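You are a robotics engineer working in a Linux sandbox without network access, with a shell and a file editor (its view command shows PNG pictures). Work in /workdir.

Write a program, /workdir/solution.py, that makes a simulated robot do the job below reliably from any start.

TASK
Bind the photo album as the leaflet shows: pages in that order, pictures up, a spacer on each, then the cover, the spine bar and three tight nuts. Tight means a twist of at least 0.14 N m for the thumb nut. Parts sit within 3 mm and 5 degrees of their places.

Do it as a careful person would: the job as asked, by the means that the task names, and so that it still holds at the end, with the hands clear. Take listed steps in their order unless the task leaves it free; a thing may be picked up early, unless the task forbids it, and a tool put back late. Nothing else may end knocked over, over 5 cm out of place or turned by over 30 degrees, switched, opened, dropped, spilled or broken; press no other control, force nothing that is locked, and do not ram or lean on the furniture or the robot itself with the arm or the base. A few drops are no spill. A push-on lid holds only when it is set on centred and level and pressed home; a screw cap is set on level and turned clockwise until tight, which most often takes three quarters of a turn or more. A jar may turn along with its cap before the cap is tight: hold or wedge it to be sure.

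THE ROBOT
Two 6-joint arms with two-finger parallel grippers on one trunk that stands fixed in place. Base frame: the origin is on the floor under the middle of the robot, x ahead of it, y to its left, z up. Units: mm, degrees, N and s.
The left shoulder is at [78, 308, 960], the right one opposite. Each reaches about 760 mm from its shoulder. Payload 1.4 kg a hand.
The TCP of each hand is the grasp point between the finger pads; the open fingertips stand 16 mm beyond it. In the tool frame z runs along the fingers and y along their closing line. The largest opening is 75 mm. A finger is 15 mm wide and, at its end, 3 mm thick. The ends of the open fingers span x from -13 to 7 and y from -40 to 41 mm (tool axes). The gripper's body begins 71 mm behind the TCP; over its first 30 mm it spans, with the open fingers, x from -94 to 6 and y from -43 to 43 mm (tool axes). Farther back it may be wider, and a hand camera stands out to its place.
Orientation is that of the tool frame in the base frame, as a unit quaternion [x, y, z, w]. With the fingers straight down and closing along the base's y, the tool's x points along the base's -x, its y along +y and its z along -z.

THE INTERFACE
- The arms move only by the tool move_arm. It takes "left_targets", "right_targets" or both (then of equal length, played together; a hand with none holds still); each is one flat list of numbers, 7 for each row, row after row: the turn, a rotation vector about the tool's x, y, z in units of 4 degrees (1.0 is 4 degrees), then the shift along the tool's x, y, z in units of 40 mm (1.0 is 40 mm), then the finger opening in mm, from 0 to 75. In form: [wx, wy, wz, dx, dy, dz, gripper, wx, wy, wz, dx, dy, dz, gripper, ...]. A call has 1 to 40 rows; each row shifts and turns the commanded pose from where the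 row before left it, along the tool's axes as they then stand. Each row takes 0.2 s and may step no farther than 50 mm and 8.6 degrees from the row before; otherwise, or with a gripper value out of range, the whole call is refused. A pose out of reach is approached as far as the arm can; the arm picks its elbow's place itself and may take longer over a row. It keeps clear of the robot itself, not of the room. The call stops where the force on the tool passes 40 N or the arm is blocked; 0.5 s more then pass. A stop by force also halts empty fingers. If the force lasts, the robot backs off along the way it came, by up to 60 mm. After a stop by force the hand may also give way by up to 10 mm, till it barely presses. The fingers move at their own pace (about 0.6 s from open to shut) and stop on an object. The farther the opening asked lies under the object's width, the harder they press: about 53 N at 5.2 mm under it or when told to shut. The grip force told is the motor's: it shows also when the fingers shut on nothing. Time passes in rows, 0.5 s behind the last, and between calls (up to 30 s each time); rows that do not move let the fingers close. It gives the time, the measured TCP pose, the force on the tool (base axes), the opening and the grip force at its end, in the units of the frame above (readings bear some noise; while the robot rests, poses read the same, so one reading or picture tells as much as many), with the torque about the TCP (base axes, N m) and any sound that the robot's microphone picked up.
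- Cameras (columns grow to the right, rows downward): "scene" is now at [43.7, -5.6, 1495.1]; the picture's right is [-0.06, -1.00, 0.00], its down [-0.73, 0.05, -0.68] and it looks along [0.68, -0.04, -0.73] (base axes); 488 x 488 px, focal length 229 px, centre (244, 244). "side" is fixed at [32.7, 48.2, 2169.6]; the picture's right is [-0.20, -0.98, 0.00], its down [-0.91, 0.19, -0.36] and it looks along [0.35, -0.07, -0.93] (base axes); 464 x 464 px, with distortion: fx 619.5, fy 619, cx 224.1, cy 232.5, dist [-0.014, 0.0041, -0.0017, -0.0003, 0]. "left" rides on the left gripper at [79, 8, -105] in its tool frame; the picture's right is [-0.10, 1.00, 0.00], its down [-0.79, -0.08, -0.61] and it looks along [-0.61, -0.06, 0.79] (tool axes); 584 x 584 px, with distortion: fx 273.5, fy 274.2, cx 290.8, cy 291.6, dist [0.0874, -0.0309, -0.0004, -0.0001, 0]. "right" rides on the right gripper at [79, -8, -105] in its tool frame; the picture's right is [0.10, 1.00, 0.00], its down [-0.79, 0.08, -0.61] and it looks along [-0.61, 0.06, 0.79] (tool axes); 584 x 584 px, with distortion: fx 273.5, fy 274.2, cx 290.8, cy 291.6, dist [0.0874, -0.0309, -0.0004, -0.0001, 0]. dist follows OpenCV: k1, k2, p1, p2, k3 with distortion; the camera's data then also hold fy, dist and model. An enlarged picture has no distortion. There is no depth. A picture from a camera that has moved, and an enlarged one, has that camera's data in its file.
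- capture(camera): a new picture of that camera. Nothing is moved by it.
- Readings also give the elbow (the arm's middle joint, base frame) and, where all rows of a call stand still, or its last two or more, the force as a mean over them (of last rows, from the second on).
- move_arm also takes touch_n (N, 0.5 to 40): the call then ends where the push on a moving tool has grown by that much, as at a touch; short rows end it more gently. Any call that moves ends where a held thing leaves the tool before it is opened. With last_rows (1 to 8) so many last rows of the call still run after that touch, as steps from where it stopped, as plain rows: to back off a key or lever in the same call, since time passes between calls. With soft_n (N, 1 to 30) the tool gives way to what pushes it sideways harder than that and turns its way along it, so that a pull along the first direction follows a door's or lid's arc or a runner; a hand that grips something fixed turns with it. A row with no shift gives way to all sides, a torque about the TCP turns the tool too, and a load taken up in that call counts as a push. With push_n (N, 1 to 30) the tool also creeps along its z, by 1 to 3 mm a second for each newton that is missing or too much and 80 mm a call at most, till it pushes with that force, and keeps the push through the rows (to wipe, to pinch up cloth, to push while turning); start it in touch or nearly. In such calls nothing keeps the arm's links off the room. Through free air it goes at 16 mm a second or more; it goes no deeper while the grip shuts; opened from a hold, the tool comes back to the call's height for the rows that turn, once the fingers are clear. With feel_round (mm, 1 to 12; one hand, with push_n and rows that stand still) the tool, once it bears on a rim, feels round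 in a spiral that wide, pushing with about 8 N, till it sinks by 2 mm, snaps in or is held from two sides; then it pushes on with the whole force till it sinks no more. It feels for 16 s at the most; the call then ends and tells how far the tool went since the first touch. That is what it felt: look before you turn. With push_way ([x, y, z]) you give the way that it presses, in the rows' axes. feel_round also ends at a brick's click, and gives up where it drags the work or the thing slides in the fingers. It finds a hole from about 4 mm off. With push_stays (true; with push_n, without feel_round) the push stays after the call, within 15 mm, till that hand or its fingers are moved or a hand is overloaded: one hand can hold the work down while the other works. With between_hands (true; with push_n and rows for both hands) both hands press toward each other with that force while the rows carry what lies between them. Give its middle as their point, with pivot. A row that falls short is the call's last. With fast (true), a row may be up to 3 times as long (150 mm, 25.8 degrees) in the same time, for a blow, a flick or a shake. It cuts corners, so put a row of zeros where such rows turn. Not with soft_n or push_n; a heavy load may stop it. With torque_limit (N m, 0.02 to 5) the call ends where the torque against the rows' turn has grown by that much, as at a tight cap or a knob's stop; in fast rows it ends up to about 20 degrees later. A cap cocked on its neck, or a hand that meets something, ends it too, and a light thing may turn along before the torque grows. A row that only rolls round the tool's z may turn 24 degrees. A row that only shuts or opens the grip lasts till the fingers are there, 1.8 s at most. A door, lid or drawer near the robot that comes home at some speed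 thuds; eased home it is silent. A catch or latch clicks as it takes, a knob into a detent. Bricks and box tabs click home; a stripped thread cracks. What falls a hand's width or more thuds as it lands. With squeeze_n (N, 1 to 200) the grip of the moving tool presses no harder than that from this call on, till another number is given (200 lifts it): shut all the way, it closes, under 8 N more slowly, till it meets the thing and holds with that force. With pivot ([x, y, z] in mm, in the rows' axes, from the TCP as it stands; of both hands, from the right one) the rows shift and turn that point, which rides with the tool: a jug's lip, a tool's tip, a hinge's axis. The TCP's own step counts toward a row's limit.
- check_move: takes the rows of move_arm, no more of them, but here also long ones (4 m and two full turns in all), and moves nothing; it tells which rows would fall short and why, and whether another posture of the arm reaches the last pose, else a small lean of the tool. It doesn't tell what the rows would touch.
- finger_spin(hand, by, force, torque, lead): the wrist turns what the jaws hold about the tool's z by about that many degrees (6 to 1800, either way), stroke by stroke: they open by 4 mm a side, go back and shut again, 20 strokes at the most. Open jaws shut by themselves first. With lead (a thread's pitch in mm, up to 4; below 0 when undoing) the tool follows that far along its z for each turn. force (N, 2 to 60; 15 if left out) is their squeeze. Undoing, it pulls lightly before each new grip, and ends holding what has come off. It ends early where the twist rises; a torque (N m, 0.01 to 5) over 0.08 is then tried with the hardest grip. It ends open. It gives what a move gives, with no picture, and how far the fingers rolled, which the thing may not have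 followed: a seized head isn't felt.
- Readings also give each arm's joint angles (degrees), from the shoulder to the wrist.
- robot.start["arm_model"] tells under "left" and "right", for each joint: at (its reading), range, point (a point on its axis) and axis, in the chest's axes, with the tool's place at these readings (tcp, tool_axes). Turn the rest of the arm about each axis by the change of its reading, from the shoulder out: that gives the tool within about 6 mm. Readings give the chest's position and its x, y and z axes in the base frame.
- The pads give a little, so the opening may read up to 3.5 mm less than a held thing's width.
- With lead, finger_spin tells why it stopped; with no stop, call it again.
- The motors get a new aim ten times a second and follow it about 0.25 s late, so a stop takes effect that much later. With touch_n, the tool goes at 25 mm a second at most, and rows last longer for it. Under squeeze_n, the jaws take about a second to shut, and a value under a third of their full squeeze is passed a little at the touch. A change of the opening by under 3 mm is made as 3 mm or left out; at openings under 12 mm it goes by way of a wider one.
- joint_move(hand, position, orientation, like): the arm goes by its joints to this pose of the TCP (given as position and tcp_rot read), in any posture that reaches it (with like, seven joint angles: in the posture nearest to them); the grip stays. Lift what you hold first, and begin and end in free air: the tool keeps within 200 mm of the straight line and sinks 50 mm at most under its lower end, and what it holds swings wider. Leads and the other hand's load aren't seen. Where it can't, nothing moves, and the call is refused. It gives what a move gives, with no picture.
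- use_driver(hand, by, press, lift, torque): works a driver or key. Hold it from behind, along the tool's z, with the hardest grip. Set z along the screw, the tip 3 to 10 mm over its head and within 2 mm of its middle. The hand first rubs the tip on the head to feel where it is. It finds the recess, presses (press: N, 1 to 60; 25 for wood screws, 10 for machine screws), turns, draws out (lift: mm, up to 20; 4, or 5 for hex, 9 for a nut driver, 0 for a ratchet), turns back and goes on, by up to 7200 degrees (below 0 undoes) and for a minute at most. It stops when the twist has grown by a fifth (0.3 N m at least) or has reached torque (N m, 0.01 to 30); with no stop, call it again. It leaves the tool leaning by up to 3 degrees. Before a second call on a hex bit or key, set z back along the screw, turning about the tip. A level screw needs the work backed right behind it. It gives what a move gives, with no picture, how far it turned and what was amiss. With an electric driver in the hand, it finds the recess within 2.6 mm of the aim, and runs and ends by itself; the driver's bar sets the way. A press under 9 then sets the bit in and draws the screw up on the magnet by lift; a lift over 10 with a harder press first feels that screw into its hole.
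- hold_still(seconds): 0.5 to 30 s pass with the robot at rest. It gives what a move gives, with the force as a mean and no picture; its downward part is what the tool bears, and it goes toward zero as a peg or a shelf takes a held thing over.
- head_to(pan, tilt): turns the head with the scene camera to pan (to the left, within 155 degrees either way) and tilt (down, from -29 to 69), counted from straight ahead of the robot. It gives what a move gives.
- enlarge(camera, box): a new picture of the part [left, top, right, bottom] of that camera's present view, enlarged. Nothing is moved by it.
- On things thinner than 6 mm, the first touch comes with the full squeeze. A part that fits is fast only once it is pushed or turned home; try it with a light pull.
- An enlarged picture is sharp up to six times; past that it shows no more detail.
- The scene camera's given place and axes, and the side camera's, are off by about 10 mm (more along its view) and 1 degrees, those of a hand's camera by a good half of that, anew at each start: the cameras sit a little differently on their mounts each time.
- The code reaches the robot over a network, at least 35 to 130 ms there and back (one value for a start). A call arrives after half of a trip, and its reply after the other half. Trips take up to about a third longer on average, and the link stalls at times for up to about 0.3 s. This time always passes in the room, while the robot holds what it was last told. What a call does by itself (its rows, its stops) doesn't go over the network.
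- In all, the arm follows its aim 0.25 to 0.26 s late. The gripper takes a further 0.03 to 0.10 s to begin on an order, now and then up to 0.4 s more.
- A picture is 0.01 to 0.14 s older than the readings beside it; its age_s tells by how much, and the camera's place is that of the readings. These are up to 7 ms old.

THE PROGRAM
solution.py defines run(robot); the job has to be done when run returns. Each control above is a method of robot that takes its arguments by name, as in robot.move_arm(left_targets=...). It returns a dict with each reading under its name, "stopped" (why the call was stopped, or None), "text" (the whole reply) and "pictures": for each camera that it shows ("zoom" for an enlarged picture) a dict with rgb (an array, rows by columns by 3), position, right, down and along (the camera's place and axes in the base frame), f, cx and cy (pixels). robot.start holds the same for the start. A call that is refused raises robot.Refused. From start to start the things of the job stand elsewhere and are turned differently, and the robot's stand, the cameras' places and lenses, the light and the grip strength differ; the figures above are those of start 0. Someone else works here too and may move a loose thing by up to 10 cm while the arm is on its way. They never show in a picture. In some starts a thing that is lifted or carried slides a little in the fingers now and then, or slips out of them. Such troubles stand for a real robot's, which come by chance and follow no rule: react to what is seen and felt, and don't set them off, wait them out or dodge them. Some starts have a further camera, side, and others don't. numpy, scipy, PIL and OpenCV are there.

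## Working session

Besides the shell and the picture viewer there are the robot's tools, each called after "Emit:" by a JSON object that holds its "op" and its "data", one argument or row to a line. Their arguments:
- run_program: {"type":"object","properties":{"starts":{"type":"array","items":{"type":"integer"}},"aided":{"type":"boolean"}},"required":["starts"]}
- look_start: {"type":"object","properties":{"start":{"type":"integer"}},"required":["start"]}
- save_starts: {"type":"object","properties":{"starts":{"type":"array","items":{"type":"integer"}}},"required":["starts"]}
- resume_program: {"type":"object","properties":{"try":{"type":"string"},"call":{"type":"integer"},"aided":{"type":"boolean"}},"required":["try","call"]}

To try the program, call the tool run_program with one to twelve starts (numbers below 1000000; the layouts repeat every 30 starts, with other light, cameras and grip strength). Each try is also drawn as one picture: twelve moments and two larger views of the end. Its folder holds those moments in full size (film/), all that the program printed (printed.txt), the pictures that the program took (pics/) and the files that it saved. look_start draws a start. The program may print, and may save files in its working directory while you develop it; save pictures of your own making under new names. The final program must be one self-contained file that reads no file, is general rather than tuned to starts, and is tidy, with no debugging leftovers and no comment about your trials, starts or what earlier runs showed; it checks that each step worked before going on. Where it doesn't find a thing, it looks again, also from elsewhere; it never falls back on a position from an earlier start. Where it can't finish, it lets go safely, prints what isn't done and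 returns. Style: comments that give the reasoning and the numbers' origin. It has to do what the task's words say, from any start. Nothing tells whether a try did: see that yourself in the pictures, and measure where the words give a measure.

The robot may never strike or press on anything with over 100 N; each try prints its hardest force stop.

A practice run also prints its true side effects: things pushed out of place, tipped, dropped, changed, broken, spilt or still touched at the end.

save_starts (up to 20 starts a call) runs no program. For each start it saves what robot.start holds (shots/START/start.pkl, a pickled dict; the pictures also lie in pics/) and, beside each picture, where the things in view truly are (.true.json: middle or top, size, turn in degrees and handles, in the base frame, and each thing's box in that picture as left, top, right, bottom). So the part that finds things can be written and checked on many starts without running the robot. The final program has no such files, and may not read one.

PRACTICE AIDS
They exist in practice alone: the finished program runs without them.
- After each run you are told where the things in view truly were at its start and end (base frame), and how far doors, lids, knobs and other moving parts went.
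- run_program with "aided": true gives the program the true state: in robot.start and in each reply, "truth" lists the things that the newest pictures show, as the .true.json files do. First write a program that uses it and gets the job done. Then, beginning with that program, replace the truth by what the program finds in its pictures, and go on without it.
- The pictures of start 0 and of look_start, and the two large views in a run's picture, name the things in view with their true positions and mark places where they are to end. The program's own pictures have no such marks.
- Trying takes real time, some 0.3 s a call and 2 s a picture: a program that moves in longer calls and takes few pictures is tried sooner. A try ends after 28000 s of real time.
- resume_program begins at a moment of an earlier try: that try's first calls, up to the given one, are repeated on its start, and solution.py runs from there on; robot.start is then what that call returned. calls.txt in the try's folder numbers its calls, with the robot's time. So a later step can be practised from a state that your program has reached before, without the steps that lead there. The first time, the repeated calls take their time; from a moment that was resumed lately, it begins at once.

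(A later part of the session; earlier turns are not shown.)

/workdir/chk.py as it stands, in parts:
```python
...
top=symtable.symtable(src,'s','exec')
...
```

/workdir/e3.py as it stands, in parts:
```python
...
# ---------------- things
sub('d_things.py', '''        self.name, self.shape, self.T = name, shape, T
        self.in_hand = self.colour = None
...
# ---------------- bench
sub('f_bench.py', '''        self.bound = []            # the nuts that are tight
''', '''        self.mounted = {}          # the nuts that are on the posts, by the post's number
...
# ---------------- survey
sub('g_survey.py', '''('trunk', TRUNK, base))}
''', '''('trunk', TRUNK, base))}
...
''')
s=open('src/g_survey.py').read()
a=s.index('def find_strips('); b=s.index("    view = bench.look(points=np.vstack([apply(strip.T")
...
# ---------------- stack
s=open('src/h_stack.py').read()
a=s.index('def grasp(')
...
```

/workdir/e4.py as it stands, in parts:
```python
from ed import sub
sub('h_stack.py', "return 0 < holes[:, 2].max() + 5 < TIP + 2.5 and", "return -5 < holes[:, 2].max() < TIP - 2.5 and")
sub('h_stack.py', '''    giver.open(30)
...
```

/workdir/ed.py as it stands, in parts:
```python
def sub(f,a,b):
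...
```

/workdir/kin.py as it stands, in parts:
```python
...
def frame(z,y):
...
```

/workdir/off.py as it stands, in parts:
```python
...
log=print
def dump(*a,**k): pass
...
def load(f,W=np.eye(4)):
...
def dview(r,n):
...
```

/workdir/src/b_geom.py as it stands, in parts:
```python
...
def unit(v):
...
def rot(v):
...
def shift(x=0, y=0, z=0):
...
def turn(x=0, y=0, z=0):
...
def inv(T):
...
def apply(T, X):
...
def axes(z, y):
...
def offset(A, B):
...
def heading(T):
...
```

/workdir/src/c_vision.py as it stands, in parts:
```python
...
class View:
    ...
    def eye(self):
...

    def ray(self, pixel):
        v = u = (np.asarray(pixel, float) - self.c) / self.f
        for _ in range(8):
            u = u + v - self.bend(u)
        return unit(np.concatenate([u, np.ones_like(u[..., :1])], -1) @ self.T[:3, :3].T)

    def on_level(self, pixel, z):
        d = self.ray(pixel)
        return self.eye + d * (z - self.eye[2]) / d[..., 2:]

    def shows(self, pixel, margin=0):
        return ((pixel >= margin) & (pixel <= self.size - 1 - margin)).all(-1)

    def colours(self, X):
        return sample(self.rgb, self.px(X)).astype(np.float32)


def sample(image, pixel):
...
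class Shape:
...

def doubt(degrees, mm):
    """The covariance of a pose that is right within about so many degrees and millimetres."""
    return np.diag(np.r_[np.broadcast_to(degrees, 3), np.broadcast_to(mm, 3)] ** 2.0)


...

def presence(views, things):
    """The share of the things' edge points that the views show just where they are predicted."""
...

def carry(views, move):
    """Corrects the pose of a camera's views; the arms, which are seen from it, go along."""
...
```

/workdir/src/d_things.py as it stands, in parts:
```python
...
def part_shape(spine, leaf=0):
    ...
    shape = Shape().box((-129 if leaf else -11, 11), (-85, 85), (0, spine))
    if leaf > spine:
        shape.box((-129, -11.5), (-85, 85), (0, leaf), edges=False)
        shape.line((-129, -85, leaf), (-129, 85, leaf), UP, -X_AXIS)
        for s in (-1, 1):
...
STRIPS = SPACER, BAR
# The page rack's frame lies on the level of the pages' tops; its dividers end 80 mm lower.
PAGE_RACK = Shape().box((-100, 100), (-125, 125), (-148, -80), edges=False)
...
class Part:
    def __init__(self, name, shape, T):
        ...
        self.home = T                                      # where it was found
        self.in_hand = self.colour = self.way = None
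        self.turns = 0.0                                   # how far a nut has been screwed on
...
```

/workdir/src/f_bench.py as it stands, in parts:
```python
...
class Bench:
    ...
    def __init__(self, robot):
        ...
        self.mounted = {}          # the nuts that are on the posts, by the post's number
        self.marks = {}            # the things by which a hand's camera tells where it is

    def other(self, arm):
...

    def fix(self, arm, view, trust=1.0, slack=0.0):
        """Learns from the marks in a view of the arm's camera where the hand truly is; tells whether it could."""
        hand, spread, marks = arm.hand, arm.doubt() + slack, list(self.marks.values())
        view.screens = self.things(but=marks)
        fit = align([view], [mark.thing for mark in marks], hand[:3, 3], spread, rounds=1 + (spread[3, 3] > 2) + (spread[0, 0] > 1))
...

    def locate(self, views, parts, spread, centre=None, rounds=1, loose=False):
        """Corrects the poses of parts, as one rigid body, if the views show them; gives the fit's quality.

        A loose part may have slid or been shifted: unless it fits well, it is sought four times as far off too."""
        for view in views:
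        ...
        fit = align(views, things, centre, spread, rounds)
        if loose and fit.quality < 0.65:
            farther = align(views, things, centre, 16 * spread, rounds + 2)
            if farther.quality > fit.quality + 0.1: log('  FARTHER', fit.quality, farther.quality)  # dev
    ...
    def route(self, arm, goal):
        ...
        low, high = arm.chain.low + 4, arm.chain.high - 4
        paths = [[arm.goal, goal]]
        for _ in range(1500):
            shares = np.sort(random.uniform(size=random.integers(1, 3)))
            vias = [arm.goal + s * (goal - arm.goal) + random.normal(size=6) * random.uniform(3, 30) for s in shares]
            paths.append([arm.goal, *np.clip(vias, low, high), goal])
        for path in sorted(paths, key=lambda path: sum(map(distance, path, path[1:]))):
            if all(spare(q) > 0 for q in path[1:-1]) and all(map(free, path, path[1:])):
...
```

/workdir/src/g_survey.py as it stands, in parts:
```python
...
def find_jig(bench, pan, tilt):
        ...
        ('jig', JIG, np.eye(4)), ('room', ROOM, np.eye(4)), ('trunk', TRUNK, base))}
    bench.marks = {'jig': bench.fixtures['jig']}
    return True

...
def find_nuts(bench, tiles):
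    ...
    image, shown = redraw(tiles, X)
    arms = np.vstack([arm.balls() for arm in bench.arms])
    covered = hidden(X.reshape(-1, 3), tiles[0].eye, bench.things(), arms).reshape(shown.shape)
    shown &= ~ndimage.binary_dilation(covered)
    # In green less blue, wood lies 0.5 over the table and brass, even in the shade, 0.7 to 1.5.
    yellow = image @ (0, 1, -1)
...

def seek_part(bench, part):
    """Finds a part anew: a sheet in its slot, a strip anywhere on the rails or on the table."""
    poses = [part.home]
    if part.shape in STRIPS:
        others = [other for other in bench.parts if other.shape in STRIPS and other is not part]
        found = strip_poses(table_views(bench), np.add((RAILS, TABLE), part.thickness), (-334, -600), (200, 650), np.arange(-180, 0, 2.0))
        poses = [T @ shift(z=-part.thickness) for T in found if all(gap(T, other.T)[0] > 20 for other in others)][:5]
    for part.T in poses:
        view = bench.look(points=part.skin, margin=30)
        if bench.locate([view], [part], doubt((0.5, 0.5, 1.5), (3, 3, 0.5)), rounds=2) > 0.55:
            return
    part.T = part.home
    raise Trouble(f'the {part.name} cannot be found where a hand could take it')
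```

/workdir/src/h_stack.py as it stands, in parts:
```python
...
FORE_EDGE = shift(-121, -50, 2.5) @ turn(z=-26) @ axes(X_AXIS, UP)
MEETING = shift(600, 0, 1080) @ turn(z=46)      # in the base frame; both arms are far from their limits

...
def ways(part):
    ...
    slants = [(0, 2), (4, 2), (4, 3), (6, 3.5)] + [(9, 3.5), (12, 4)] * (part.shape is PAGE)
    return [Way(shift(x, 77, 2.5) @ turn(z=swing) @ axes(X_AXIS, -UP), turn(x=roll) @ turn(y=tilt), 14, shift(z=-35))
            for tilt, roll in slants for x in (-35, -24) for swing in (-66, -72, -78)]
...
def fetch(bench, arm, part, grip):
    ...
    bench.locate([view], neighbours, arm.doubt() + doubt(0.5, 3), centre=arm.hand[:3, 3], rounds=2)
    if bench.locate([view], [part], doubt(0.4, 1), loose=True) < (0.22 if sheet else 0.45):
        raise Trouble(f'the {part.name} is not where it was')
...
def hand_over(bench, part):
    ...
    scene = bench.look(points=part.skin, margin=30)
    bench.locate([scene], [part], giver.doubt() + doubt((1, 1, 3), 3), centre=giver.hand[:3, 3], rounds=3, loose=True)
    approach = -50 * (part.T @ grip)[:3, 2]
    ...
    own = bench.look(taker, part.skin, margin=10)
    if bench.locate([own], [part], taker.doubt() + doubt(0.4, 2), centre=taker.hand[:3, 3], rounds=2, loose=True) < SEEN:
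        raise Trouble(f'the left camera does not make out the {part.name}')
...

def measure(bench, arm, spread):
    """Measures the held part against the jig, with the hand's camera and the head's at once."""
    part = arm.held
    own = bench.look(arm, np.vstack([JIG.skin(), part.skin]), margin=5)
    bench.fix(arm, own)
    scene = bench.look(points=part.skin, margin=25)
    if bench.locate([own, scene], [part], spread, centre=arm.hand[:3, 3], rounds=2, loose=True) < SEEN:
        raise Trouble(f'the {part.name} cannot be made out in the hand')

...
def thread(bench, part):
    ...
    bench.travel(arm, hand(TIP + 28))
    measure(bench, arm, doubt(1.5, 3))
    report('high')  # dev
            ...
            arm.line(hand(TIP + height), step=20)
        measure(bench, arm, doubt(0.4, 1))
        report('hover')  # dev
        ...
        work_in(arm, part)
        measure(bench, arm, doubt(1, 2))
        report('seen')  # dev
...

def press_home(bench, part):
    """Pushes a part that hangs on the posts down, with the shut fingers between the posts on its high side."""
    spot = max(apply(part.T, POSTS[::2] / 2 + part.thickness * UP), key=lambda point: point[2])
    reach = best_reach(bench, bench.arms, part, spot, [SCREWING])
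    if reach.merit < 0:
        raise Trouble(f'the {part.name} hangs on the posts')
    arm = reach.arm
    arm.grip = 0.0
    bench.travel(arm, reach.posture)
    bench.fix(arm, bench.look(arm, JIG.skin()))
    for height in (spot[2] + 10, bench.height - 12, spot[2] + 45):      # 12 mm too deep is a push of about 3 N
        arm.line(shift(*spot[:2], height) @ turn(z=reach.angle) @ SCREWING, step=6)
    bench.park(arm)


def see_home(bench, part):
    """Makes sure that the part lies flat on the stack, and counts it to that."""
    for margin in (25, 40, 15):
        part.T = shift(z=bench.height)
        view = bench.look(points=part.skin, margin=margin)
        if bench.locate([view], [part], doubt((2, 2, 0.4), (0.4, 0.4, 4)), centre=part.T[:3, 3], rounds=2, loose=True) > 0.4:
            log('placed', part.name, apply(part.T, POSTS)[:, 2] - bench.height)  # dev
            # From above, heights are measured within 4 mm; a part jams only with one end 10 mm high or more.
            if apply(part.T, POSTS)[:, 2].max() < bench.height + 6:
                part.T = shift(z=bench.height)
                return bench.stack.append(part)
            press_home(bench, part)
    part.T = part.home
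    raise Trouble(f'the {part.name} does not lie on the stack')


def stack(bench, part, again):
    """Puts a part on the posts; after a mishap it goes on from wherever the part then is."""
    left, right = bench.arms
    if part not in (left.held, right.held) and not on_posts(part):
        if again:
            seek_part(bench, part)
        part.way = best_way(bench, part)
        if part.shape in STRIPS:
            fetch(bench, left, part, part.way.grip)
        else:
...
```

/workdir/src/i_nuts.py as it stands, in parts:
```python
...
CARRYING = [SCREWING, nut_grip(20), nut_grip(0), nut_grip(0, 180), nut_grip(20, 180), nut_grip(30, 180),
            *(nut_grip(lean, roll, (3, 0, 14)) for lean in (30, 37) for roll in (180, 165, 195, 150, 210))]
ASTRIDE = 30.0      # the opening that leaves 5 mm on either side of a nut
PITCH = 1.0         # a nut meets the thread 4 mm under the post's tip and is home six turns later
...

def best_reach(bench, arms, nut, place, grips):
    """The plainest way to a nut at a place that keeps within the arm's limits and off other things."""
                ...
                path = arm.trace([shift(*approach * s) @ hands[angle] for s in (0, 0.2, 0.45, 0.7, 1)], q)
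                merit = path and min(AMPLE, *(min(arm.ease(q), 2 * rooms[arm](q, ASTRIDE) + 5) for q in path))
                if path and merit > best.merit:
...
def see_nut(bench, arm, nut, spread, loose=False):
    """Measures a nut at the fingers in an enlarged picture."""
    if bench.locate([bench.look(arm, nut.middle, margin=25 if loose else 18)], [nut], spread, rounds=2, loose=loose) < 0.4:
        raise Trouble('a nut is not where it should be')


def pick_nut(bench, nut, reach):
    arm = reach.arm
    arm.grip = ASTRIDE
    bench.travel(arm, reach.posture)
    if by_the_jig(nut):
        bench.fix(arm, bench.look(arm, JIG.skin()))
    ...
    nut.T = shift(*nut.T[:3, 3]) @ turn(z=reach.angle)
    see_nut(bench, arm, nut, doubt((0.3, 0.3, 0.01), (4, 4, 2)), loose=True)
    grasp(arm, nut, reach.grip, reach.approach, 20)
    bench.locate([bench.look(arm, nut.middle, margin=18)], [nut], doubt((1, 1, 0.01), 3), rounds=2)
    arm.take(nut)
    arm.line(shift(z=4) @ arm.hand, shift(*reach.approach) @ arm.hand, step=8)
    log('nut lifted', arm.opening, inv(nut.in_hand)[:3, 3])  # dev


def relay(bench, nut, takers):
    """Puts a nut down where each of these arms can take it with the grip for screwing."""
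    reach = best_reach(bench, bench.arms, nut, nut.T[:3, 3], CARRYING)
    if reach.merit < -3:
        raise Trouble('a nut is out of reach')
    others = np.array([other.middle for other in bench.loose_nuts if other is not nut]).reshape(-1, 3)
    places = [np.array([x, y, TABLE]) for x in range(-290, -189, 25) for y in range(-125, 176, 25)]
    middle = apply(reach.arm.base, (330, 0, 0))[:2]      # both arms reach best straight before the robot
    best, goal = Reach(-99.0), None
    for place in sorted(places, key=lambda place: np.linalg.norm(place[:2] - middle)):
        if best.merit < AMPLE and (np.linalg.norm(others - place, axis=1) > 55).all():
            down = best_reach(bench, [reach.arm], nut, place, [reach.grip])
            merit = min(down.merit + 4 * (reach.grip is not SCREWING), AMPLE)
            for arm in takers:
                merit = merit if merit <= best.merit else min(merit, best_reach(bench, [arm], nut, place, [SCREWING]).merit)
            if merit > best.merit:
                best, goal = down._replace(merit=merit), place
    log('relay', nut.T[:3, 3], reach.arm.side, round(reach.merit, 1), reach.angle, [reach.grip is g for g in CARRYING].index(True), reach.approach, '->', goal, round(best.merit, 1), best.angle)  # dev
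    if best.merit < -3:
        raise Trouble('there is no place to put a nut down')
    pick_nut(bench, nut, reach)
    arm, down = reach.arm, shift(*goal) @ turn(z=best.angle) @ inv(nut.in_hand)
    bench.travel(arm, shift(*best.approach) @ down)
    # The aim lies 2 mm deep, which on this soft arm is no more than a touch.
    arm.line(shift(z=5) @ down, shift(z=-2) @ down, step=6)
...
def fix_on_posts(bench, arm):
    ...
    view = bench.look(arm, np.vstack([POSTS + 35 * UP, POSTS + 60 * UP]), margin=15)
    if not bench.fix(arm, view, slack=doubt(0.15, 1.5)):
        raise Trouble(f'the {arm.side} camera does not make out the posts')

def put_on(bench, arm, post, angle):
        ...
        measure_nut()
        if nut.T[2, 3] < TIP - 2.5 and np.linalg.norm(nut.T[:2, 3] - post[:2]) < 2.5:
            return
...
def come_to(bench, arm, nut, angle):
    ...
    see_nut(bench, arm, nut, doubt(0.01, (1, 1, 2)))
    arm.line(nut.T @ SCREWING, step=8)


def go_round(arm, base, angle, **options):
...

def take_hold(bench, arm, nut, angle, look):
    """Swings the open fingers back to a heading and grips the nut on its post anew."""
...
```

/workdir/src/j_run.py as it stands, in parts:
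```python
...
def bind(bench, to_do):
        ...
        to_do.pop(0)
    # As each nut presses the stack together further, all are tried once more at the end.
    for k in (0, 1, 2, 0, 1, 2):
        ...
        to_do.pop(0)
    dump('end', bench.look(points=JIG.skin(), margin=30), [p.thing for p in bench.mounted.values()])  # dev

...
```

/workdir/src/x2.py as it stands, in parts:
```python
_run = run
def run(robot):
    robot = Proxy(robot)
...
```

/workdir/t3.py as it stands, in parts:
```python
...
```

View /workdir/v/m.png

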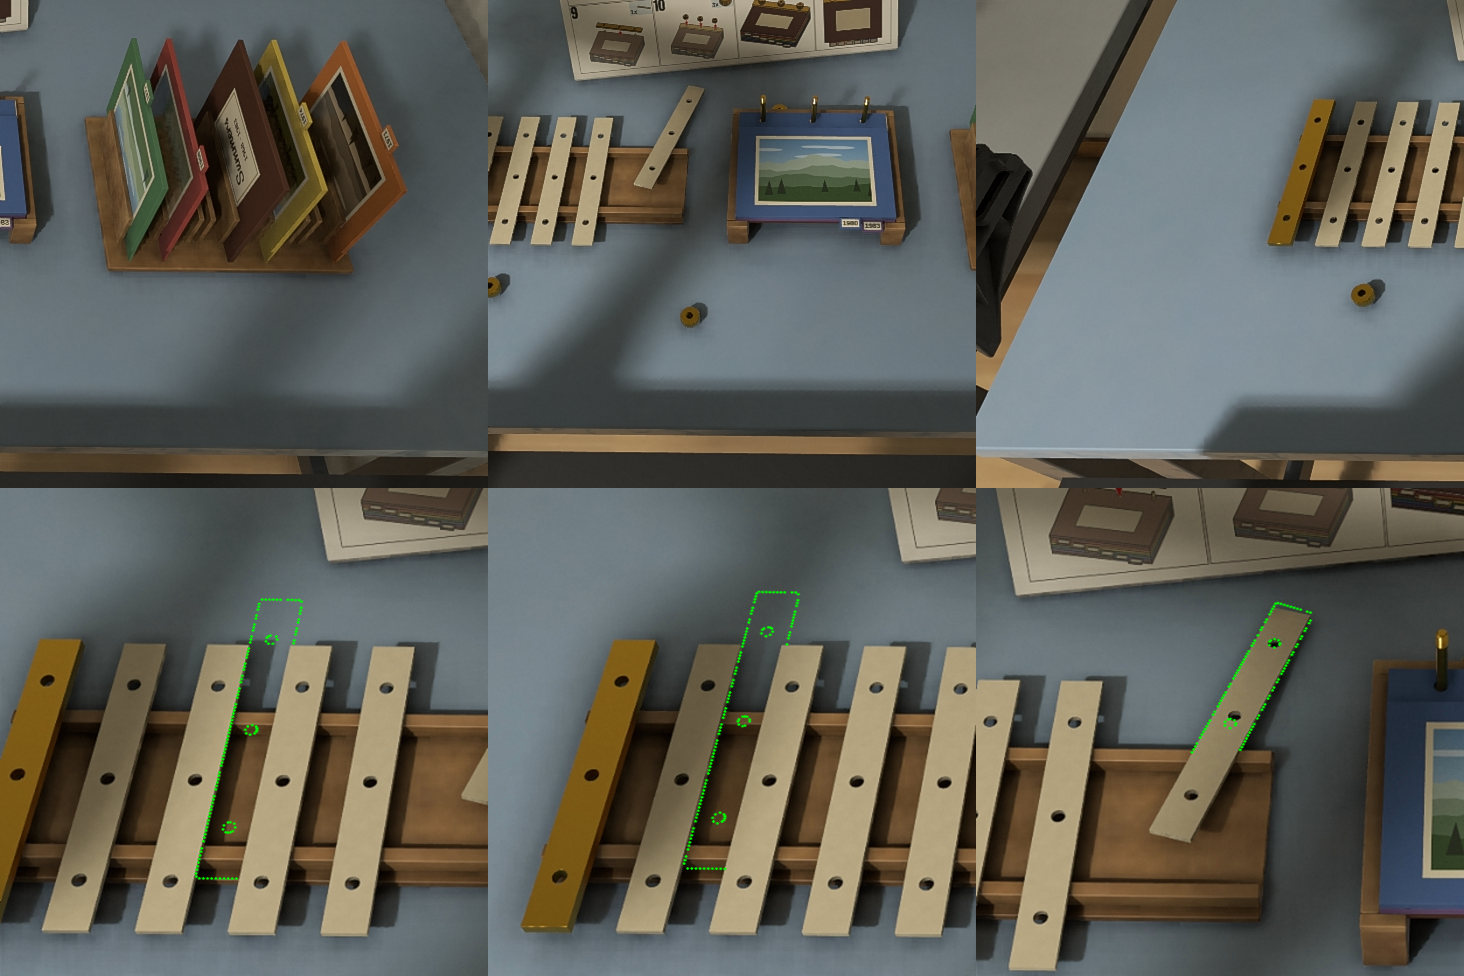

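```bash
cd /workdir; cp -r src src_bak_1500; cat > e5.py <<'E'
from ed import sub
# --- vision / things
sub('c_vision.py','''    def on_level(self, pixel, z):
        d = self.ray(pixel)
        return self.eye + d * (z - self.eye[2]) / d[..., 2:]

''','')
sub('c_vision.py','''    def ray(self, pixel):
        v = u = (np.asarray(pixel, float) - self.c) / self.f
        for _ in range(8):
            u = u + v - self.bend(u)
        return unit(np.concatenate([u, np.ones_like(u[..., :1])], -1) @ self.T[:3, :3].T)

''','')
sub('c_vision.py','''    def colours(self, X):
        return sample(self.rgb, self.px(X)).astype(np.float32)

''','')
s=open('src/c_vision.py').read(); a=s.index('def presence'); b=s.index('def carry'); open('src/c_vision.py','w').write(s[:a]+s[b:])
sub('c_vision.py','''def doubt(degrees, mm):
    """The covariance of a pose that is right within about so many degrees and millimetres."""
    return np.diag(np.r_[np.broadcast_to(degrees, 3), np.broadcast_to(mm, 3)] ** 2.0)
''','''def doubt(degrees, mm, frame=np.eye(4)):
    """The covariance of a pose that is right within about so many degrees and millimetres, in a frame's axes."""
    root = np.kron(np.eye(2), frame[:3, :3]) * np.r_[np.broadcast_to(degrees, 3), np.broadcast_to(mm, 3)]
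    return root @ root.T
''')
sub('d_things.py','''    if leaf > spine:
        shape.box(''','''    if leaf > spine:
        shape.rows = shape.rows[(shape.rows[:, 0] > -11.5) | (shape.rows[:, 2] < spine)]
        shape.box(''')
sub('d_things.py','''# The page rack's frame''','''TABS = Shape().box((-143, -129), (-85, 85), (0, 30), edges=False)      # on the fore-edges of the stacked pages
# The page rack's frame''')
sub('d_things.py','self.in_hand = self.colour = self.way = None','self.in_hand = self.colour = self.way = self.beneath = None')
# --- bench
sub('f_bench.py',"""        self.marks = {}            # the things by which a hand's camera tells where it is
""","""        self.marks = {}            # each post's bare end or tight nut, by which a hand's camera tells where it is
""")
sub('f_bench.py','''    def fix(self, arm, view, trust=1.0, slack=0.0):
        """Learns from the marks in a view of the arm's camera where the hand truly is; tells whether it could."""
        hand, spread, marks = arm.hand, arm.doubt() + slack, list(self.marks.values())
''','''    def fix(self, arm, view, marks=(), trust=1.0, slack=0.0):
        """Learns from the jig, or from marks, in a view of the arm's camera where the hand truly is; tells whether it could."""
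        hand, spread, marks = arm.hand, arm.doubt() + slack, marks or [self.fixtures['jig']]
''')
sub('f_bench.py','''centre=None, rounds=1, loose=False):
        """Corrects the poses of parts, as one rigid body, if the views show them; gives the fit's quality.

        A loose part may have slid or been shifted: unless it fits well, it is sought four times as far off too."""''','''centre=None, rounds=1, wider=None):
        """Corrects the poses of parts, as one rigid body, if the views show them; gives the fit's quality.

        A loose part may have slid or been shifted: unless it fits well, it is sought with a wider doubt too."""''')
sub('f_bench.py','''        if loose and fit.quality < 0.65:
            farther = align(views, things, centre, 16 * spread, rounds + 2)''','''        if wider is not None and fit.quality < 0.65:
            farther = align(views, things, centre, wider, rounds + 2)''')
sub('f_bench.py','''        paths = [[arm.goal, goal]]
        for _ in range(1500):
            shares = np.sort(random.uniform(size=random.integers(1, 3)))
            vias = [arm.goal + s * (goal - arm.goal) + random.normal(size=6) * random.uniform(3, 30) for s in shares]
            paths.append([arm.goal, *np.clip(vias, low, high), goal])
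''','''        # Among close things an end is best left or reached from above.
        rise, descent = (arm.trace([shift(z=70) @ arm.links(q)[0]], q) or [] for q, _ in ends)
        paths = []
        for head, tail in itertools.product(([arm.goal], [arm.goal, *rise]), ([goal], [*descent, goal])):
            paths.append(head + tail)
            for _ in range(600):
                shares = np.sort(random.uniform(size=random.integers(1, 3)))
                vias = [head[-1] + s * (tail[0] - head[-1]) + random.normal(size=6) * random.uniform(3, 30) for s in shares]
                paths.append([*head, *np.clip(vias, low, high), *tail])
''')
# --- survey
sub('g_survey.py',"""    bench.marks = {'jig': bench.fixtures['jig']}
""","")
sub('g_survey.py','''    arms = np.vstack([arm.balls() for arm in bench.arms])
    covered = hidden(X.reshape(-1, 3), tiles[0].eye, bench.things(), arms).reshape(shown.shape)
    shown &= ~ndimage.binary_dilation(covered)
''','''    shown &= ~ndimage.binary_dilation([hidden(row, tiles[0].eye, tiles[0].screens, tiles[0].balls) for row in X])
''')
s=open('src/g_survey.py').read(); a=s.index('def seek_part'); open('src/g_survey.py','w').write(s[:a]+'''def seek_part(bench, part):
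    """Finds a part anew: a sheet in its slot, a strip anywhere on the rails, on the table or aslant between them."""
    poses = [part.home]
    if part.shape in STRIPS:
        others = np.vstack([apply(other.T, POSTS)[:, :2] for other in bench.parts if other.shape in STRIPS and other is not part])
        found = strip_poses(table_views(bench), [(RAILS + TABLE) / 2 + part.thickness], (-334, -600), (200, 650), np.arange(-180, 0, 2.0))
        poses = [T @ shift(z=-part.thickness) for T in found if cdist(apply(T, POSTS)[:, :2], others).min(1).max() > 22][:6]
    fits = [(0.0, part.home)]
    for T in poses:
        view = bench.look(points=apply(T, part.shape.skin()), margin=40)
        for slant in (0, -7, 7) if part.shape in STRIPS else (0,):
            part.T = T @ turn(x=slant)
            fits.append((bench.locate([view], [part], doubt((3, 3, 2), (4, 6, 4), T), rounds=3), part.T))
    quality, part.T = max(fits, key=lambda fit: fit[0])
    if quality < 0.55:
        part.T = part.home
        raise Trouble(f'the {part.name} cannot be found where a hand could take it')
''')
# --- stack
sub('h_stack.py','doubt(0.4, 1), loose=True) < (0.22','doubt(0.4, 1), wider=doubt(2, 5)) < (0.22')
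sub('h_stack.py','''    bench.locate([scene], [part], giver.doubt() + doubt((1, 1, 3), 3), centre=giver.hand[:3, 3], rounds=3, loose=True)''',
'''    bench.locate([scene], [part], giver.doubt() + doubt((1, 1, 3), 3), giver.hand[:3, 3], rounds=3, wider=doubt((4, 4, 12), 14))''')
sub('h_stack.py','''taker.doubt() + doubt(0.4, 2), centre=taker.hand[:3, 3], rounds=2, loose=True)''','''taker.doubt() + doubt(0.4, 2), taker.hand[:3, 3], rounds=2, wider=doubt(2, 10))''')
sub('h_stack.py','''def measure(bench, arm, spread):
    """Measures the held part against the jig, with the hand's camera and the head's at once."""
    part = arm.held
''','''def measure(bench, arm, degrees, mm):
    """Measures the held part against the jig, with the hand's camera and the head's at once."""
    part = arm.held
    if part.shape in STRIPS:
        spread, wider = doubt(degrees, mm), doubt(4 * degrees, 4 * mm)
    else:
        # The pads fix a sheet's plane within 0.3 mm and 0.3 degrees; it can only have slid and turned in that.
        grip = inv(part.in_hand)
        part.in_hand = inv(shift(*grip[:2, 3], 2.7) @ turn(z=heading(grip @ inv(SIDEWAYS))) @ SIDEWAYS)
        spread, wider = (doubt((0.3, 0.3, k * degrees), (k * mm, k * mm, 0.35), part.T) for k in (1, 4))
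''')
sub('h_stack.py','''[part], spread, centre=arm.hand[:3, 3], rounds=2, loose=True) < SEEN:
        raise Trouble(f'the {part.name} cannot be made out in the hand')''','''[part], spread, arm.hand[:3, 3], rounds=2, wider=wider) < SEEN:
        raise Trouble(f'the {part.name} cannot be made out in the hand')''')
sub('h_stack.py','measure(bench, arm, doubt(1.5, 3))','measure(bench, arm, 1.5, 3)')
sub('h_stack.py','measure(bench, arm, doubt(0.4, 1))','measure(bench, arm, 0.4, 1)')
sub('h_stack.py','measure(bench, arm, doubt(1, 2))','measure(bench, arm, 1, 2)')
sub('h_stack.py','''MEETING = ''','''SIDEWAYS = axes(X_AXIS, -UP)                    # the left hand on a sheet, but for its place and heading
MEETING = ''')
sub('h_stack.py','turn(z=swing) @ axes(X_AXIS, -UP), turn','turn(z=swing) @ SIDEWAYS, turn')
E
cat ed.py; python e5.py; python chk.py
```

```text
def sub(f,a,b):
    f='/workdir/src/'+f; s=open(f).read(); assert s.count(a)==1,(f,s.count(a),a); open(f,'w').write(s.replace(a,b,1))
UNDEFINED RESUME in restore
unused ['os', 'presence', 'restore', 'run']
unused methods ['colours', 'on_level', 'persistent_id', 'persistent_load']
longest [(275, 1880), (249, 1962), (154, 1888), (149, 1890), (143, 1929)]
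```

```bash
cd /workdir; cat > t.py <<'E'
exec(open('/workdir/off.py').read())
import re
SP=np.array([(x,y,0) for x in (-7,6) for y in (-78,-70,-44,-29,-14,14,29,44,70,78)])
res=[]
for rd in sorted(glob.glob('/workdir/runs/03[34]*')):
    r=os.path.basename(rd); L=open(rd+'/log.txt').read().splitlines(); n=None; prev=None; h=0; out=[]
    for l in L:
        m=re.match(r'    # (\d+) loc',l)
        if m: n=int(m[1])
        if l.startswith('placed'):
            v,th=dview(r,n); h+=th[0][0].boxes[0][2,1]
            c=sample(cv2.GaussianBlur(v.log,(0,0),1.5),v.px(SP+h*UP))
            if prev is not None: out.append(np.sort(np.linalg.norm(c-prev,axis=1))[2])
            prev=c
    print(r[4:],np.array(out))
E
python t.py | tail -24
```

```text
start30 []
start31 [0.18 0.37 0.23 0.49 0.18 0.56]
start33 [0.14 0.39 0.16 0.45 0.2  0.38]
start35 []
start36 [0.23 0.33 0.3  0.45 0.23 0.37 0.26 0.29 0.33 0.38 0.55 0.34 0.59]
start37 []
start39 [0.37 0.52 0.42 0.52 0.46 0.83 0.51 0.47]
start43 []
start47 []
start49 [0.73]
start53 [0.19 0.43 0.22 0.5  0.27 0.67 0.3  0.26 0.36 0.33 0.51 0.32 0.76]
start58 []
start60 [0.95 1.04 1.04 1.03 1.05 0.63 0.64 0.89 0.89 1.16 1.16 1.58 0.79]
start63 []
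start64 [0.95 1.04 1.03 1.01 1.02 0.65 0.63 0.87 0.89 1.15 1.15 1.68 0.76]
start68 [0.94 1.03 1.03 1.01 1.   0.61 0.61 0.88 0.89 1.13 1.15 1.51 0.82]
start69 [0.93 1.04 1.04 1.04 1.03 0.65 0.64 0.89 0.88 1.15 1.15 0.2 ]
start71 [0.94 1.03 1.03 1.01 1.03 0.64 0.63 0.86 0.86 1.13 1.16 1.47 0.98]
start75 [0.94 1.01]
start76 [0.92 1.04 1.01 1.04 1.02 0.65 0.63 0.91 0.88 1.19 1.15 1.52 0.93]
start77 [0.94 1.03 1.03 1.02 1.04 0.61 0.63 0.86 0.88 1.17 1.18 1.52 0.82]
start80 [0.92 1.03 1.04 0.97 1.01 0.62 0.63 0.87 0.88 1.15 1.16 1.57 0.77]
start83 [0.94 1.04 1.04 1.03 1.03 0.65 0.65 0.9  0.9  1.17 1.17 1.42 0.05 0.81]
start88 [0.89 1.05 1.03 1.04 1.03 0.64 0.63 0.89 0.86 1.13 1.14 1.48 1.25]
```

```bash
cd /workdir; cat > t.py <<'E'
exec(open('/workdir/off.py').read())
import re
SP=np.array([(x,y,0) for x in (-7,6) for y in (-78,-70,-44,-29,-14,14,29,44,70,78)])
for rd in sorted(glob.glob('/workdir/runs/034*')):
    r=os.path.basename(rd); L=open(rd+'/log.txt').read().splitlines()
    for l in L:
        m=re.match(r'    # (\d+) loc',l)
        if m: n=int(m[1])
        if l.startswith('placed'):
            v,th=dview(r,n); c=sample(v.log,v.px(SP+2*UP))
            f=sorted(glob.glob(rd+'/pics/*_zoom.png'))[3]
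            w=load(f[:-4]); w.T=v.T
            print(r,os.path.basename(f),np.sort(np.linalg.norm(c-sample(w.log,w.px(SP)),axis=1))[[0,1,2,10]], c.mean(0), sample(w.log,w.px(SP)).mean(0))
            break
E
python t.py; ./lg 034_start83 | grep -A6 "placed cover" | cut -c1-170 | head -12
```

```text
034_start60 008_zoom.png [0.8  0.82 0.85 0.92] [4.43 4.12 4.41] [4.24 3.83 3.56]
034_start64 008_zoom.png [0.89 0.91 0.92 0.98] [4.41 4.12 4.44] [4.19 3.8  3.54]
034_start68 008_zoom.png [0.64 0.65 0.67 0.94] [4.47 4.27 4.62] [4.28 3.99 3.78]
034_start69 008_zoom.png [0.62 0.64 0.66 0.81] [4.15 3.87 4.15] [4.01 3.66 3.39]
034_start71 008_zoom.png [0.58 0.6  0.61 0.74] [4.32 4.08 4.38] [4.22 3.9  3.67]
034_start75 008_zoom.png [0.73 0.75 0.79 0.99] [4.39 4.12 4.4 ] [4.17 3.81 3.53]
034_start76 008_zoom.png [0.55 0.61 0.64 0.82] [4.66 4.4  4.68] [4.52 4.16 3.9 ]
034_start77 008_zoom.png [0.61 0.66 0.71 0.88] [4.22 3.98 4.3 ] [4.05 3.73 3.51]
034_start80 008_zoom.png [0.84 0.9  0.93 1.  ] [4.41 4.17 4.51] [4.17 3.83 3.6 ]
034_start83 008_zoom.png [0.66 0.67 0.71 0.84] [4.7  4.42 4.68] [4.54 4.19 3.9 ]
034_start88 008_zoom.png [0.67 0.72 0.73 0.81] [4.21 3.95 4.23] [4.07 3.73 3.47]
placed cover [14.47 14.91 15.36]
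  fix left 0.53 [-0.03 -0.07  0.    0.32 -0.53  0.41] [0.16 0.18 0.17 0.63 0.38 0.63] #221
  locate cover [0.76] [-0.43 -2.37 -0.24  0.1   0.06 -0.72] [0.3  0.2  0.13 0.32 0.17 0.49] #222
placed cover [-0.28 -0.72 -1.15]
CHECKPOINT p13 call 603 real 1293
=== PART 13 spine bar clock 838.4 call 603
way spine bar [  0. -24.  14.] [  0. -35.   0.] [ 0.  0. -0.] 8.0
  locate spine bar [0.67] [ 0.05 -0.17 -0.07  1.94  0.64 -1.51] [0.51 0.19 0.08 0.23 0.53 0.42] #223
  locate spine bar [0.67] [ 0.02 -0.03 -0.    0.05 -0.   -0.05] [0.39 0.17 0.08 0.32 0.08 0.32] #224
at grasp [ 0.14  0.01 -0.02  0.43 -0.08 -0.24] [ 3.9  3.7 -3.9]
```

```bash
cd /workdir; cat > e6.py <<'E'
from ed import sub
s=open('src/h_stack.py').read(); a=s.index('def press_home')
open('src/h_stack.py','w').write(s[:a]+'''def press_home(bench, part):
    """Pushes a part that hangs on the posts down, with the shut fingers between the posts on its high side."""
    spot = max(apply(part.T, POSTS[::2] / 2 + part.thickness * UP), key=lambda point: point[2])
    reach = best_reach(bench, bench.arms, part, spot, [SCREWING])
    if reach.merit < 0:
        raise Trouble(f'the {part.name} hangs on the posts')
    arm = reach.arm
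    arm.grip = 0.0
    bench.travel(arm, reach.posture)
    bench.fix(arm, bench.look(arm, JIG.skin()))
    for height in (spot[2] + 10, bench.height - 12, spot[2] + 45):      # 12 mm too deep is a push of about 3 N
        arm.line(shift(*spot[:2], height) @ turn(z=reach.angle) @ SCREWING, step=6)
    bench.park(arm)


def spine_colours(bench, height):
    """What the head sees on this level of the spine, beside and between the posts."""
    points = [(x, s * y, height) for x in (-7, 6) for y in (14, 29, 44, 70, 78) for s in (-1, 1)]
    view = bench.look(points=points)
    return sample(view.log, view.px(points))


def see_home(bench, part):
    """Makes sure that the part lies flat on the stack, and counts it to that."""
    for margin in (25, 40, 15):
        part.T = shift(z=bench.height)
        view, spread = bench.look(points=part.skin, margin=margin), doubt((2, 2, 0.4), (0.4, 0.4, 4))
        if bench.locate([view], [part], spread, part.T[:3, 3], rounds=2, wider=16 * spread) < 0.4:
            continue
        log('placed', part.name, apply(part.T, POSTS)[:, 2] - bench.height)  # dev
        # From above, heights are measured within 4 mm; a part jams only with one end 10 mm high or more.
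        if apply(part.T, POSTS)[:, 2].max() > bench.height + 6:
            press_home(bench, part)
            continue
        # The outline could be that of the part beneath; but each part changes the spine's colour by 0.6 or more.
        change = np.linalg.norm(spine_colours(bench, bench.height + part.thickness) - part.beneath, axis=1)
        log('  change', np.percentile(change, 15))  # dev
        if np.percentile(change, 15) > 0.35:
            part.T = shift(z=bench.height)
            return bench.stack.append(part)
    part.T = part.home
    raise Trouble(f'the {part.name} does not lie on the stack')


def stack(bench, part, again):
    """Puts a part on the posts; after a mishap it goes on from wherever the part then is."""
    left, right = bench.arms
    if not again:
        part.beneath = spine_colours(bench, bench.height)
    if part not in (left.held, right.held) and not on_posts(part):
        if again:
            seek_part(bench, part)
        part.way = best_way(bench, part)
        if part.shape in STRIPS:
            fetch(bench, left, part, part.way.grip)
        else:
            fetch(bench, right, part, FORE_EDGE)
    if right.held:
        hand_over(bench, part)
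    if left.held:
        thread(bench, part)
    bench.park(left)
    see_home(bench, part)

''')
# --- nuts
sub('i_nuts.py','''            *(nut_grip(lean, roll, (3, 0, 14)) for lean in (30, 37) for roll in (180, 165, 195, 150, 210))]
''','''            *(nut_grip(lean, roll, (3, 0, 14)) for lean in (30, 37) for roll in (180, 165, 195, 150, 210)),
            *(shift(z=1) @ nut_grip(lean, roll, (3, 0, 14)) for lean in (25, 30, 35) for roll in (30, -30))]
# Laid on its side and opened wide, the hand gets far under the album with its lower finger, whose
# tip is then 1 mm over the far part of a nut's top.
DRAGGING = [shift(5, 0, 15) @ leaning(70) @ turn(z=s * 90) @ shift(-0.5, -s * 40, -15.5) for s in (1, -1)]
''')
sub('i_nuts.py','def best_reach(bench, arms, nut, place, grips):','def best_reach(bench, arms, nut, place, grips, opening=ASTRIDE):')
sub('i_nuts.py','2 * rooms[arm](q, ASTRIDE) + 5','2 * rooms[arm](q, opening) + 5')
sub('i_nuts.py','''    if bench.locate([bench.look(arm, nut.middle, margin=25 if loose else 18)], [nut], spread, rounds=2, loose=loose) < 0.4:
        raise Trouble('a nut is not where it should be')


def pick_nut(bench, nut, reach):
    arm = reach.arm
    arm.grip = ASTRIDE
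    bench.travel(arm, reach.posture)
''','''    view = bench.look(arm, nut.middle, margin=25 if loose else 18)
    if bench.locate([view], [nut], spread, rounds=2, wider=16 * spread if loose else None) < 0.4:
        raise Trouble('a nut is not where it should be')
    log('  TRUTH', [(t.get('name'), t.get('top', t.get('middle')), t.get('turn')) for t in getattr(bench.robot, 'last', {}).get('truth', []) if 'nut' in t.get('name', '')])  # dev


def go_before(bench, nut, reach, opening):
    """Brings a hand to where its straight way to a nut begins, and measures the nut from there."""
    arm = reach.arm
    arm.grip = opening
    bench.travel(arm, reach.posture)
''')
sub('i_nuts.py','''(4, 4, 2)), loose=True)
    grasp(''','''(4, 4, 2)), loose=True)


def drag_out(bench, nut):
    """Draws a nut out from under the album with a fingertip that bears on it: the pad holds it better than the table."""
    reach = best_reach(bench, bench.arms, nut, nut.T[:3, 3], DRAGGING, 75)
    log('drag', nut.T[:3, 3], reach.arm and reach.arm.side, round(reach.merit, 1), reach.angle, reach.approach)  # dev
    if reach.merit < 0:
        raise Trouble('a nut is out of reach')
    arm = reach.arm
    go_before(bench, nut, reach, 75.0)
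    arm.line(shift(z=4) @ nut.T @ reach.grip, step=8)
    see_nut(bench, arm, nut, doubt(0.01, 1.5))
    arm.home_in(shift(z=3) @ nut.T @ reach.grip, within=1.2)
    pressing = shift(z=-8) @ nut.T @ reach.grip      # about 2 N
    way = shift(*rot((0, 0, reach.angle)) @ (min(-160 - nut.T[0, 3], -30), 0, 0))
    arm.line(pressing, step=4)
    log('  pressed', offset(nut.T @ reach.grip, arm.hand), arm.force)  # dev
    dump('press', bench.look(arm, nut.middle, margin=40), [nut.thing])  # dev
    arm.line(way @ pressing, step=4)
    nut.T = way @ nut.T
    log('  dragged', offset(nut.T @ reach.grip, arm.hand), arm.force)  # dev
    dump('drag', bench.look(arm, nut.middle, margin=40), [nut.thing])  # dev
    arm.line(shift(z=8) @ arm.hand, shift(*reach.approach + 8 * UP) @ arm.hand, step=6)
    see_nut(bench, arm, nut, doubt(0.01, (4, 4, 1)), loose=True)
    bench.park(arm)


def pick_nut(bench, nut, reach):
    arm = reach.arm
    go_before(bench, nut, reach, ASTRIDE)
    grasp(''')
sub('i_nuts.py','''    if reach.merit < -3:
        raise Trouble('a nut is out of reach')
    others''','''    if reach.merit < 0 and nut.T[0, 3] < -80:
        drag_out(bench, nut)
        reach = best_reach(bench, bench.arms, nut, nut.T[:3, 3], CARRYING)
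    if reach.merit < -3:
        raise Trouble('a nut is out of reach')
    others''')
sub('i_nuts.py','''    if not bench.fix(arm, view, slack=doubt(0.15, 1.5)):
        raise''','''    marks, slack = list(bench.marks.values()), doubt(0.15, 1.5)
    # Bare ends have so few edges that they also fit 2 mm off; the spine bar gives a first hold on them.
    if all(mark.shape is POST_END for mark in marks) and bench.fix(arm, view, marks + bench.stack[-1:], 0.5, doubt(0.25, 1.7)):
        slack = 0.0
    if not bench.fix(arm, view, marks, slack=slack):
        raise''')
s=open('src/i_nuts.py').read(); a=s.index('def take_hold')
open('src/i_nuts.py','w').write(s[:a]+'''def take_hold(bench, arm, nut, first, last, bias, look):
    """Swings the open fingers back to the first heading and grips the nut on its post anew.

    A stretched arm answers small corrections by chance, but ends the same swing at the same spot
    each time. So what it misses by is added to `bias`, and after a wide miss it swings again."""
    for attempt in range(6):
        if attempt:
            go_round(arm, nut.T[:3, 3] + bias, last)
        go_round(arm, nut.T[:3, 3] + bias, first)
        nut.T = shift(*nut.T[:3, 3]) @ turn(z=first)
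        if look or attempt > 1:
            see_nut(bench, arm, nut, doubt(0.01, (1, 1, 1.5)))
        miss = offset(arm.hand, nut.T @ SCREWING)[3:]
        log('  miss', miss, 'bias', bias)  # dev
        bias += np.clip(0.8 * miss, -4, 4)
        if abs(miss).max() < 1.8 + 0.3 * attempt:
            # The pads slip at about 0.007 N m for each newton: gently while the nut should run free, then firmly.
            arm.shut(20 if nut.turns < 5.2 else 45 if nut.turns < 7 else 200)
            log('  shut', offset(arm.hand, nut.T @ SCREWING)[3:], arm.opening)  # dev
            if arm.grips(nut) and offset(nut.T @ SCREWING, arm.hand)[5] < 3:
                return arm.take(nut)
            log('  MISGRIP', arm.opening)  # dev
            arm.open(ASTRIDE)
    raise Trouble('a nut cannot be gripped on its post')


def screw_down(bench, arm, nut, first, last):
    """Turns a nut clockwise, stroke by stroke, until it has twice withstood the twist and is seen to be home."""
    stops, bias = 0, np.zeros(3)
    for stroke in range(int(10 * 360 / (first - last))):
        if not arm.held:
            take_hold(bench, arm, nut, first, last, bias, look=stroke % 4 == 1)
        base, begin = nut.T[:3, 3].copy(), heading(nut.T)
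        # The hand bears down a little, so that the thread takes and the album isn't lifted.
        stops = stops + 1 if go_round(arm, base - 2 * UP, last, torque_limit=TWIST) else 0
        turns = (begin - heading(nut.T)) / 360
        nut.turns += turns
        log('stroke', stroke, 'stops', stops, 'turned', round(turns * 360), round(nut.turns, 2), base, arm.force, arm.torque, arm.opening, arm.reply[arm.side + '_grip_force'])  # dev
        arm.open(ASTRIDE)
        nut.T = shift(*base - turns * PITCH * UP)
        if stops:
            go_round(arm, nut.T[:3, 3] + bias, (first + last) / 2)
            fix_on_posts(bench, arm)
            see_nut(bench, arm, nut, doubt(0.01, 1.5))
            log('  nut at', nut.T[:3, 3])  # dev
            if stops >= 2 and nut.T[2, 3] < bench.height + 0.5:
                return
    raise Trouble('a nut does not get tight')


def look_at_post(bench, k):
    """After a mishap: notes whether a nut is on the post with the number k; the loose ones have to be sought anew."""
    nut = bench.mounted.pop(k, None) or Part('nut', NUT, None)
    bench.parts = [part for part in bench.parts if part not in bench.loose_nuts]
    bench.marks[k] = Part('post', POST_END, shift(*POSTS[k] + bench.height * UP))
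    nut.T = shift(*POSTS[k] + (bench.height + max(5 - nut.turns * PITCH, -1)) * UP)
    if bench.locate([bench.look(points=nut.middle, margin=30)], [nut], doubt(0.01, (0.7, 0.7, 2)), rounds=2) > SEEN:
        bench.parts.append(nut)
        bench.mounted[k] = nut
        del bench.marks[k]


def fasten(bench, k, again):
    """Screws a nut tight on the post with the number k; one that is there already is tightened."""
    if again:
        look_at_post(bench, k)
    post, nut = POSTS[k], bench.mounted.get(k)
    arm, first, last = best_sweep(bench, post, nut)
    middle = (first + last) / 2
    log('fasten', k, arm.side, first, last)  # dev
    if nut:
        come_to(bench, arm, nut, middle)
    else:
        if not bench.loose_nuts:
            seek_nuts(bench)
        fetch_nut(bench, arm)
        put_on(bench, arm, post, middle)
        nut = bench.mounted[k] = arm.held
    bench.marks.pop(k, None)
    screw_down(bench, arm, nut, first, last)
    # A tight nut has pressed the stack together by about 1 mm.
    bench.marks[k], nut.T = nut, shift(*post + (bench.height - 1) * UP)
    arm.line(shift(z=30) @ arm.hand, step=8)
    bench.park(arm)

''')
sub('j_run.py','''    # As each nut presses''','''    bench.fixtures['tabs'] = Part('tabs', TABS, np.eye(4))
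    bench.marks = {k: Part('post', POST_END, shift(*post + bench.height * UP)) for k, post in enumerate(POSTS)}
    # As each nut presses''')
E
python e6.py; python build.py x2.py; python chk.py; python - <<'E'
import json,glob
f=sorted(glob.glob('/workdir/shots/0/**/*.true.json',recursive=True)+glob.glob('/workdir/shots/0/*.true.json'))[0]
d=json.load(open(f)); d=d if isinstance(d,list) else d.get('things',d)
print([t for t in d if 'nut' in str(t)][:1])
E
```

```text
UNDEFINED RESUME in restore
unused ['os', 'restore']
unused methods ['persistent_id', 'persistent_load']
longest [(275, 1947), (154, 1955), (149, 1957), (139, 1962), (138, 1224)]
[{'name': 'thumb nut', 'centre': [469.0, -88.0, 747.0], 'size': [20.0, 20.0, 14.0], 'yaw': -44.0, 'tilt': 0, 'foot_top_z': [740.0, 754.0], 'box': [-7, 320, 11, 333]}]
```

```bash
cd /workdir; cat > e7.py <<'E'
from ed import sub
s=open('src/i_nuts.py').read()
a=s.index("    log('  TRUTH'"); b=s.index('\n',a)+1
open('src/i_nuts.py','w').write(s[:a]+s[b:])
sub('i_nuts.py','''        if stops:
            go_round''','''        if stops: truth(bench, arm, nut)  # dev
        if stops >= 2:
            go_round''')
sub('i_nuts.py','if stops >= 2 and nut.T[2, 3]','if nut.T[2, 3]')
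sub('i_nuts.py','''    arm.line(nut.T @ SCREWING, step=8)
''','''    arm.line(nut.T @ SCREWING, step=8)
    truth(bench, arm, nut)  # dev
''')
sub('j_run.py','''    dump('end',''','''    verify(bench)  # dev
    dump('end',''')
sub('dev.py','''_run = run
''','''def truth(bench, arm, nut):
    if 'truth' in bench.robot.start:
        bench.look(arm, nut.middle, margin=12)
        log('  TRUTH', [(t['centre'], t['yaw'], t['tilt']) for t in bench.robot.last.get('truth', []) if 'nut' in t['name']])
def verify(bench):
    if 'truth' not in bench.robot.start: return
    for k in range(3):
        nut = bench.mounted[k]; arm, first, last = best_sweep(bench, POSTS[k], nut)
        log('=== VERIFY', k)
        come_to(bench, arm, nut, (first + last) / 2)
        for limit in (0.08, 0.14, 0.2):
            take_hold(bench, arm, nut, first, last, np.zeros(3), False)
            base, begin, t0 = nut.T[:3, 3].copy(), heading(nut.T), arm.torque
            stopped = go_round(arm, base - 2 * UP, last, torque_limit=limit)
            log('verify', limit, stopped, round(begin - heading(nut.T)), t0, arm.torque, arm.force)
            arm.open(ASTRIDE); nut.T = shift(*base); truth(bench, arm, nut)
        arm.line(shift(z=30) @ arm.hand, step=8); bench.park(arm)
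_run = run
''')
E
python e7.py; cat src/x2.py; cat > t.py <<'E'
exec(open('/workdir/t3.py').read())
for r in ('034_start75','034_start68','034_start88','034_start64'):
    b=loadb(r,'p0')
    for nut in b.loose_nuts:
        if by_the_jig(nut):
            t=time.time(); re_=best_reach(b,b.arms,nut,nut.T[:3,3],CARRYING); d=best_reach(b,b.arms,nut,nut.T[:3,3],DRAGGING,75)
            print(r,nut.T[:3,3],re_.arm and re_.arm.side,round(re_.merit,1),re_.angle,[re_.grip is g for g in CARRYING].index(True),re_.approach,'drag',d.arm and d.arm.side,round(d.merit,1),d.angle,d.approach,round(time.time()-t))
            for x in (re_,d):
                if x.merit>-3:
                    x.arm.opening=30 if x is re_ else 75
                    t=time.time()
                    try: print('   route',len(b.route(x.arm,x.posture)),round(time.time()-t,1))
                    except Trouble as e: print('   ',e)
E
python t.py
```

```text
_run = run
def run(robot):
    robot = Proxy(robot)
    try:
        _run(robot); log('DONE', 'call', _CALLS[0], 'real', round(time.time() - _T0))
    except Exception:
        log('CRASH', traceback.format_exc()); builtins.print('CRASH')
034_start75 [ 38.39  39.27 -40.  ] right 2.5 30 16 [ 0.  0. 45.] drag left -62.9 -75 [ 0.  0. 45.] 18
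   route 2 1.2
034_start68 [-97.89   7.43 -39.99] left -6.7 0 12 [-45.   0.  10.] drag right -62.8 75 [ 0.  0. 45.] 19
034_start88 [-98.2   47.12 -39.98] right -7.1 15 0 [ 0.  0. 45.] drag right -62.8 0 [ 0.  0. 45.] 18
034_start64 [-124.53   13.36  -40.  ] right 6.1 -30 7 [-38.97  22.5   10.  ] drag left -62.8 30 [ 0.  0. 45.] 17
   route 3 2.8Traceback (most recent call last):
  File "/workdir/e7.py", line 16, in <module>
    sub('dev.py','''_run = run
    ~~~^^^^^^^^^^^^^^^^^^^^^^^
    ''','''def truth(bench, arm, nut):
    ^^^^^^^^^^^^^^^^^^^^^^^^^^^^^^^^^^
    ...<16 lines>...
    _run = run
    ^^^^^^^^^^
    ''')
    ^^^^
  File "/workdir/ed.py", line 2, in sub
    f='/workdir/src/'+f; s=open(f).read(); assert s.count(a)==1,(f,s.count(a),a); open(f,'w').write(s.replace(a,b,1))
                                                  ^^^^^^^^^^^^^
AssertionError: ('/workdir/src/dev.py', 0, '_run = run\n')
```

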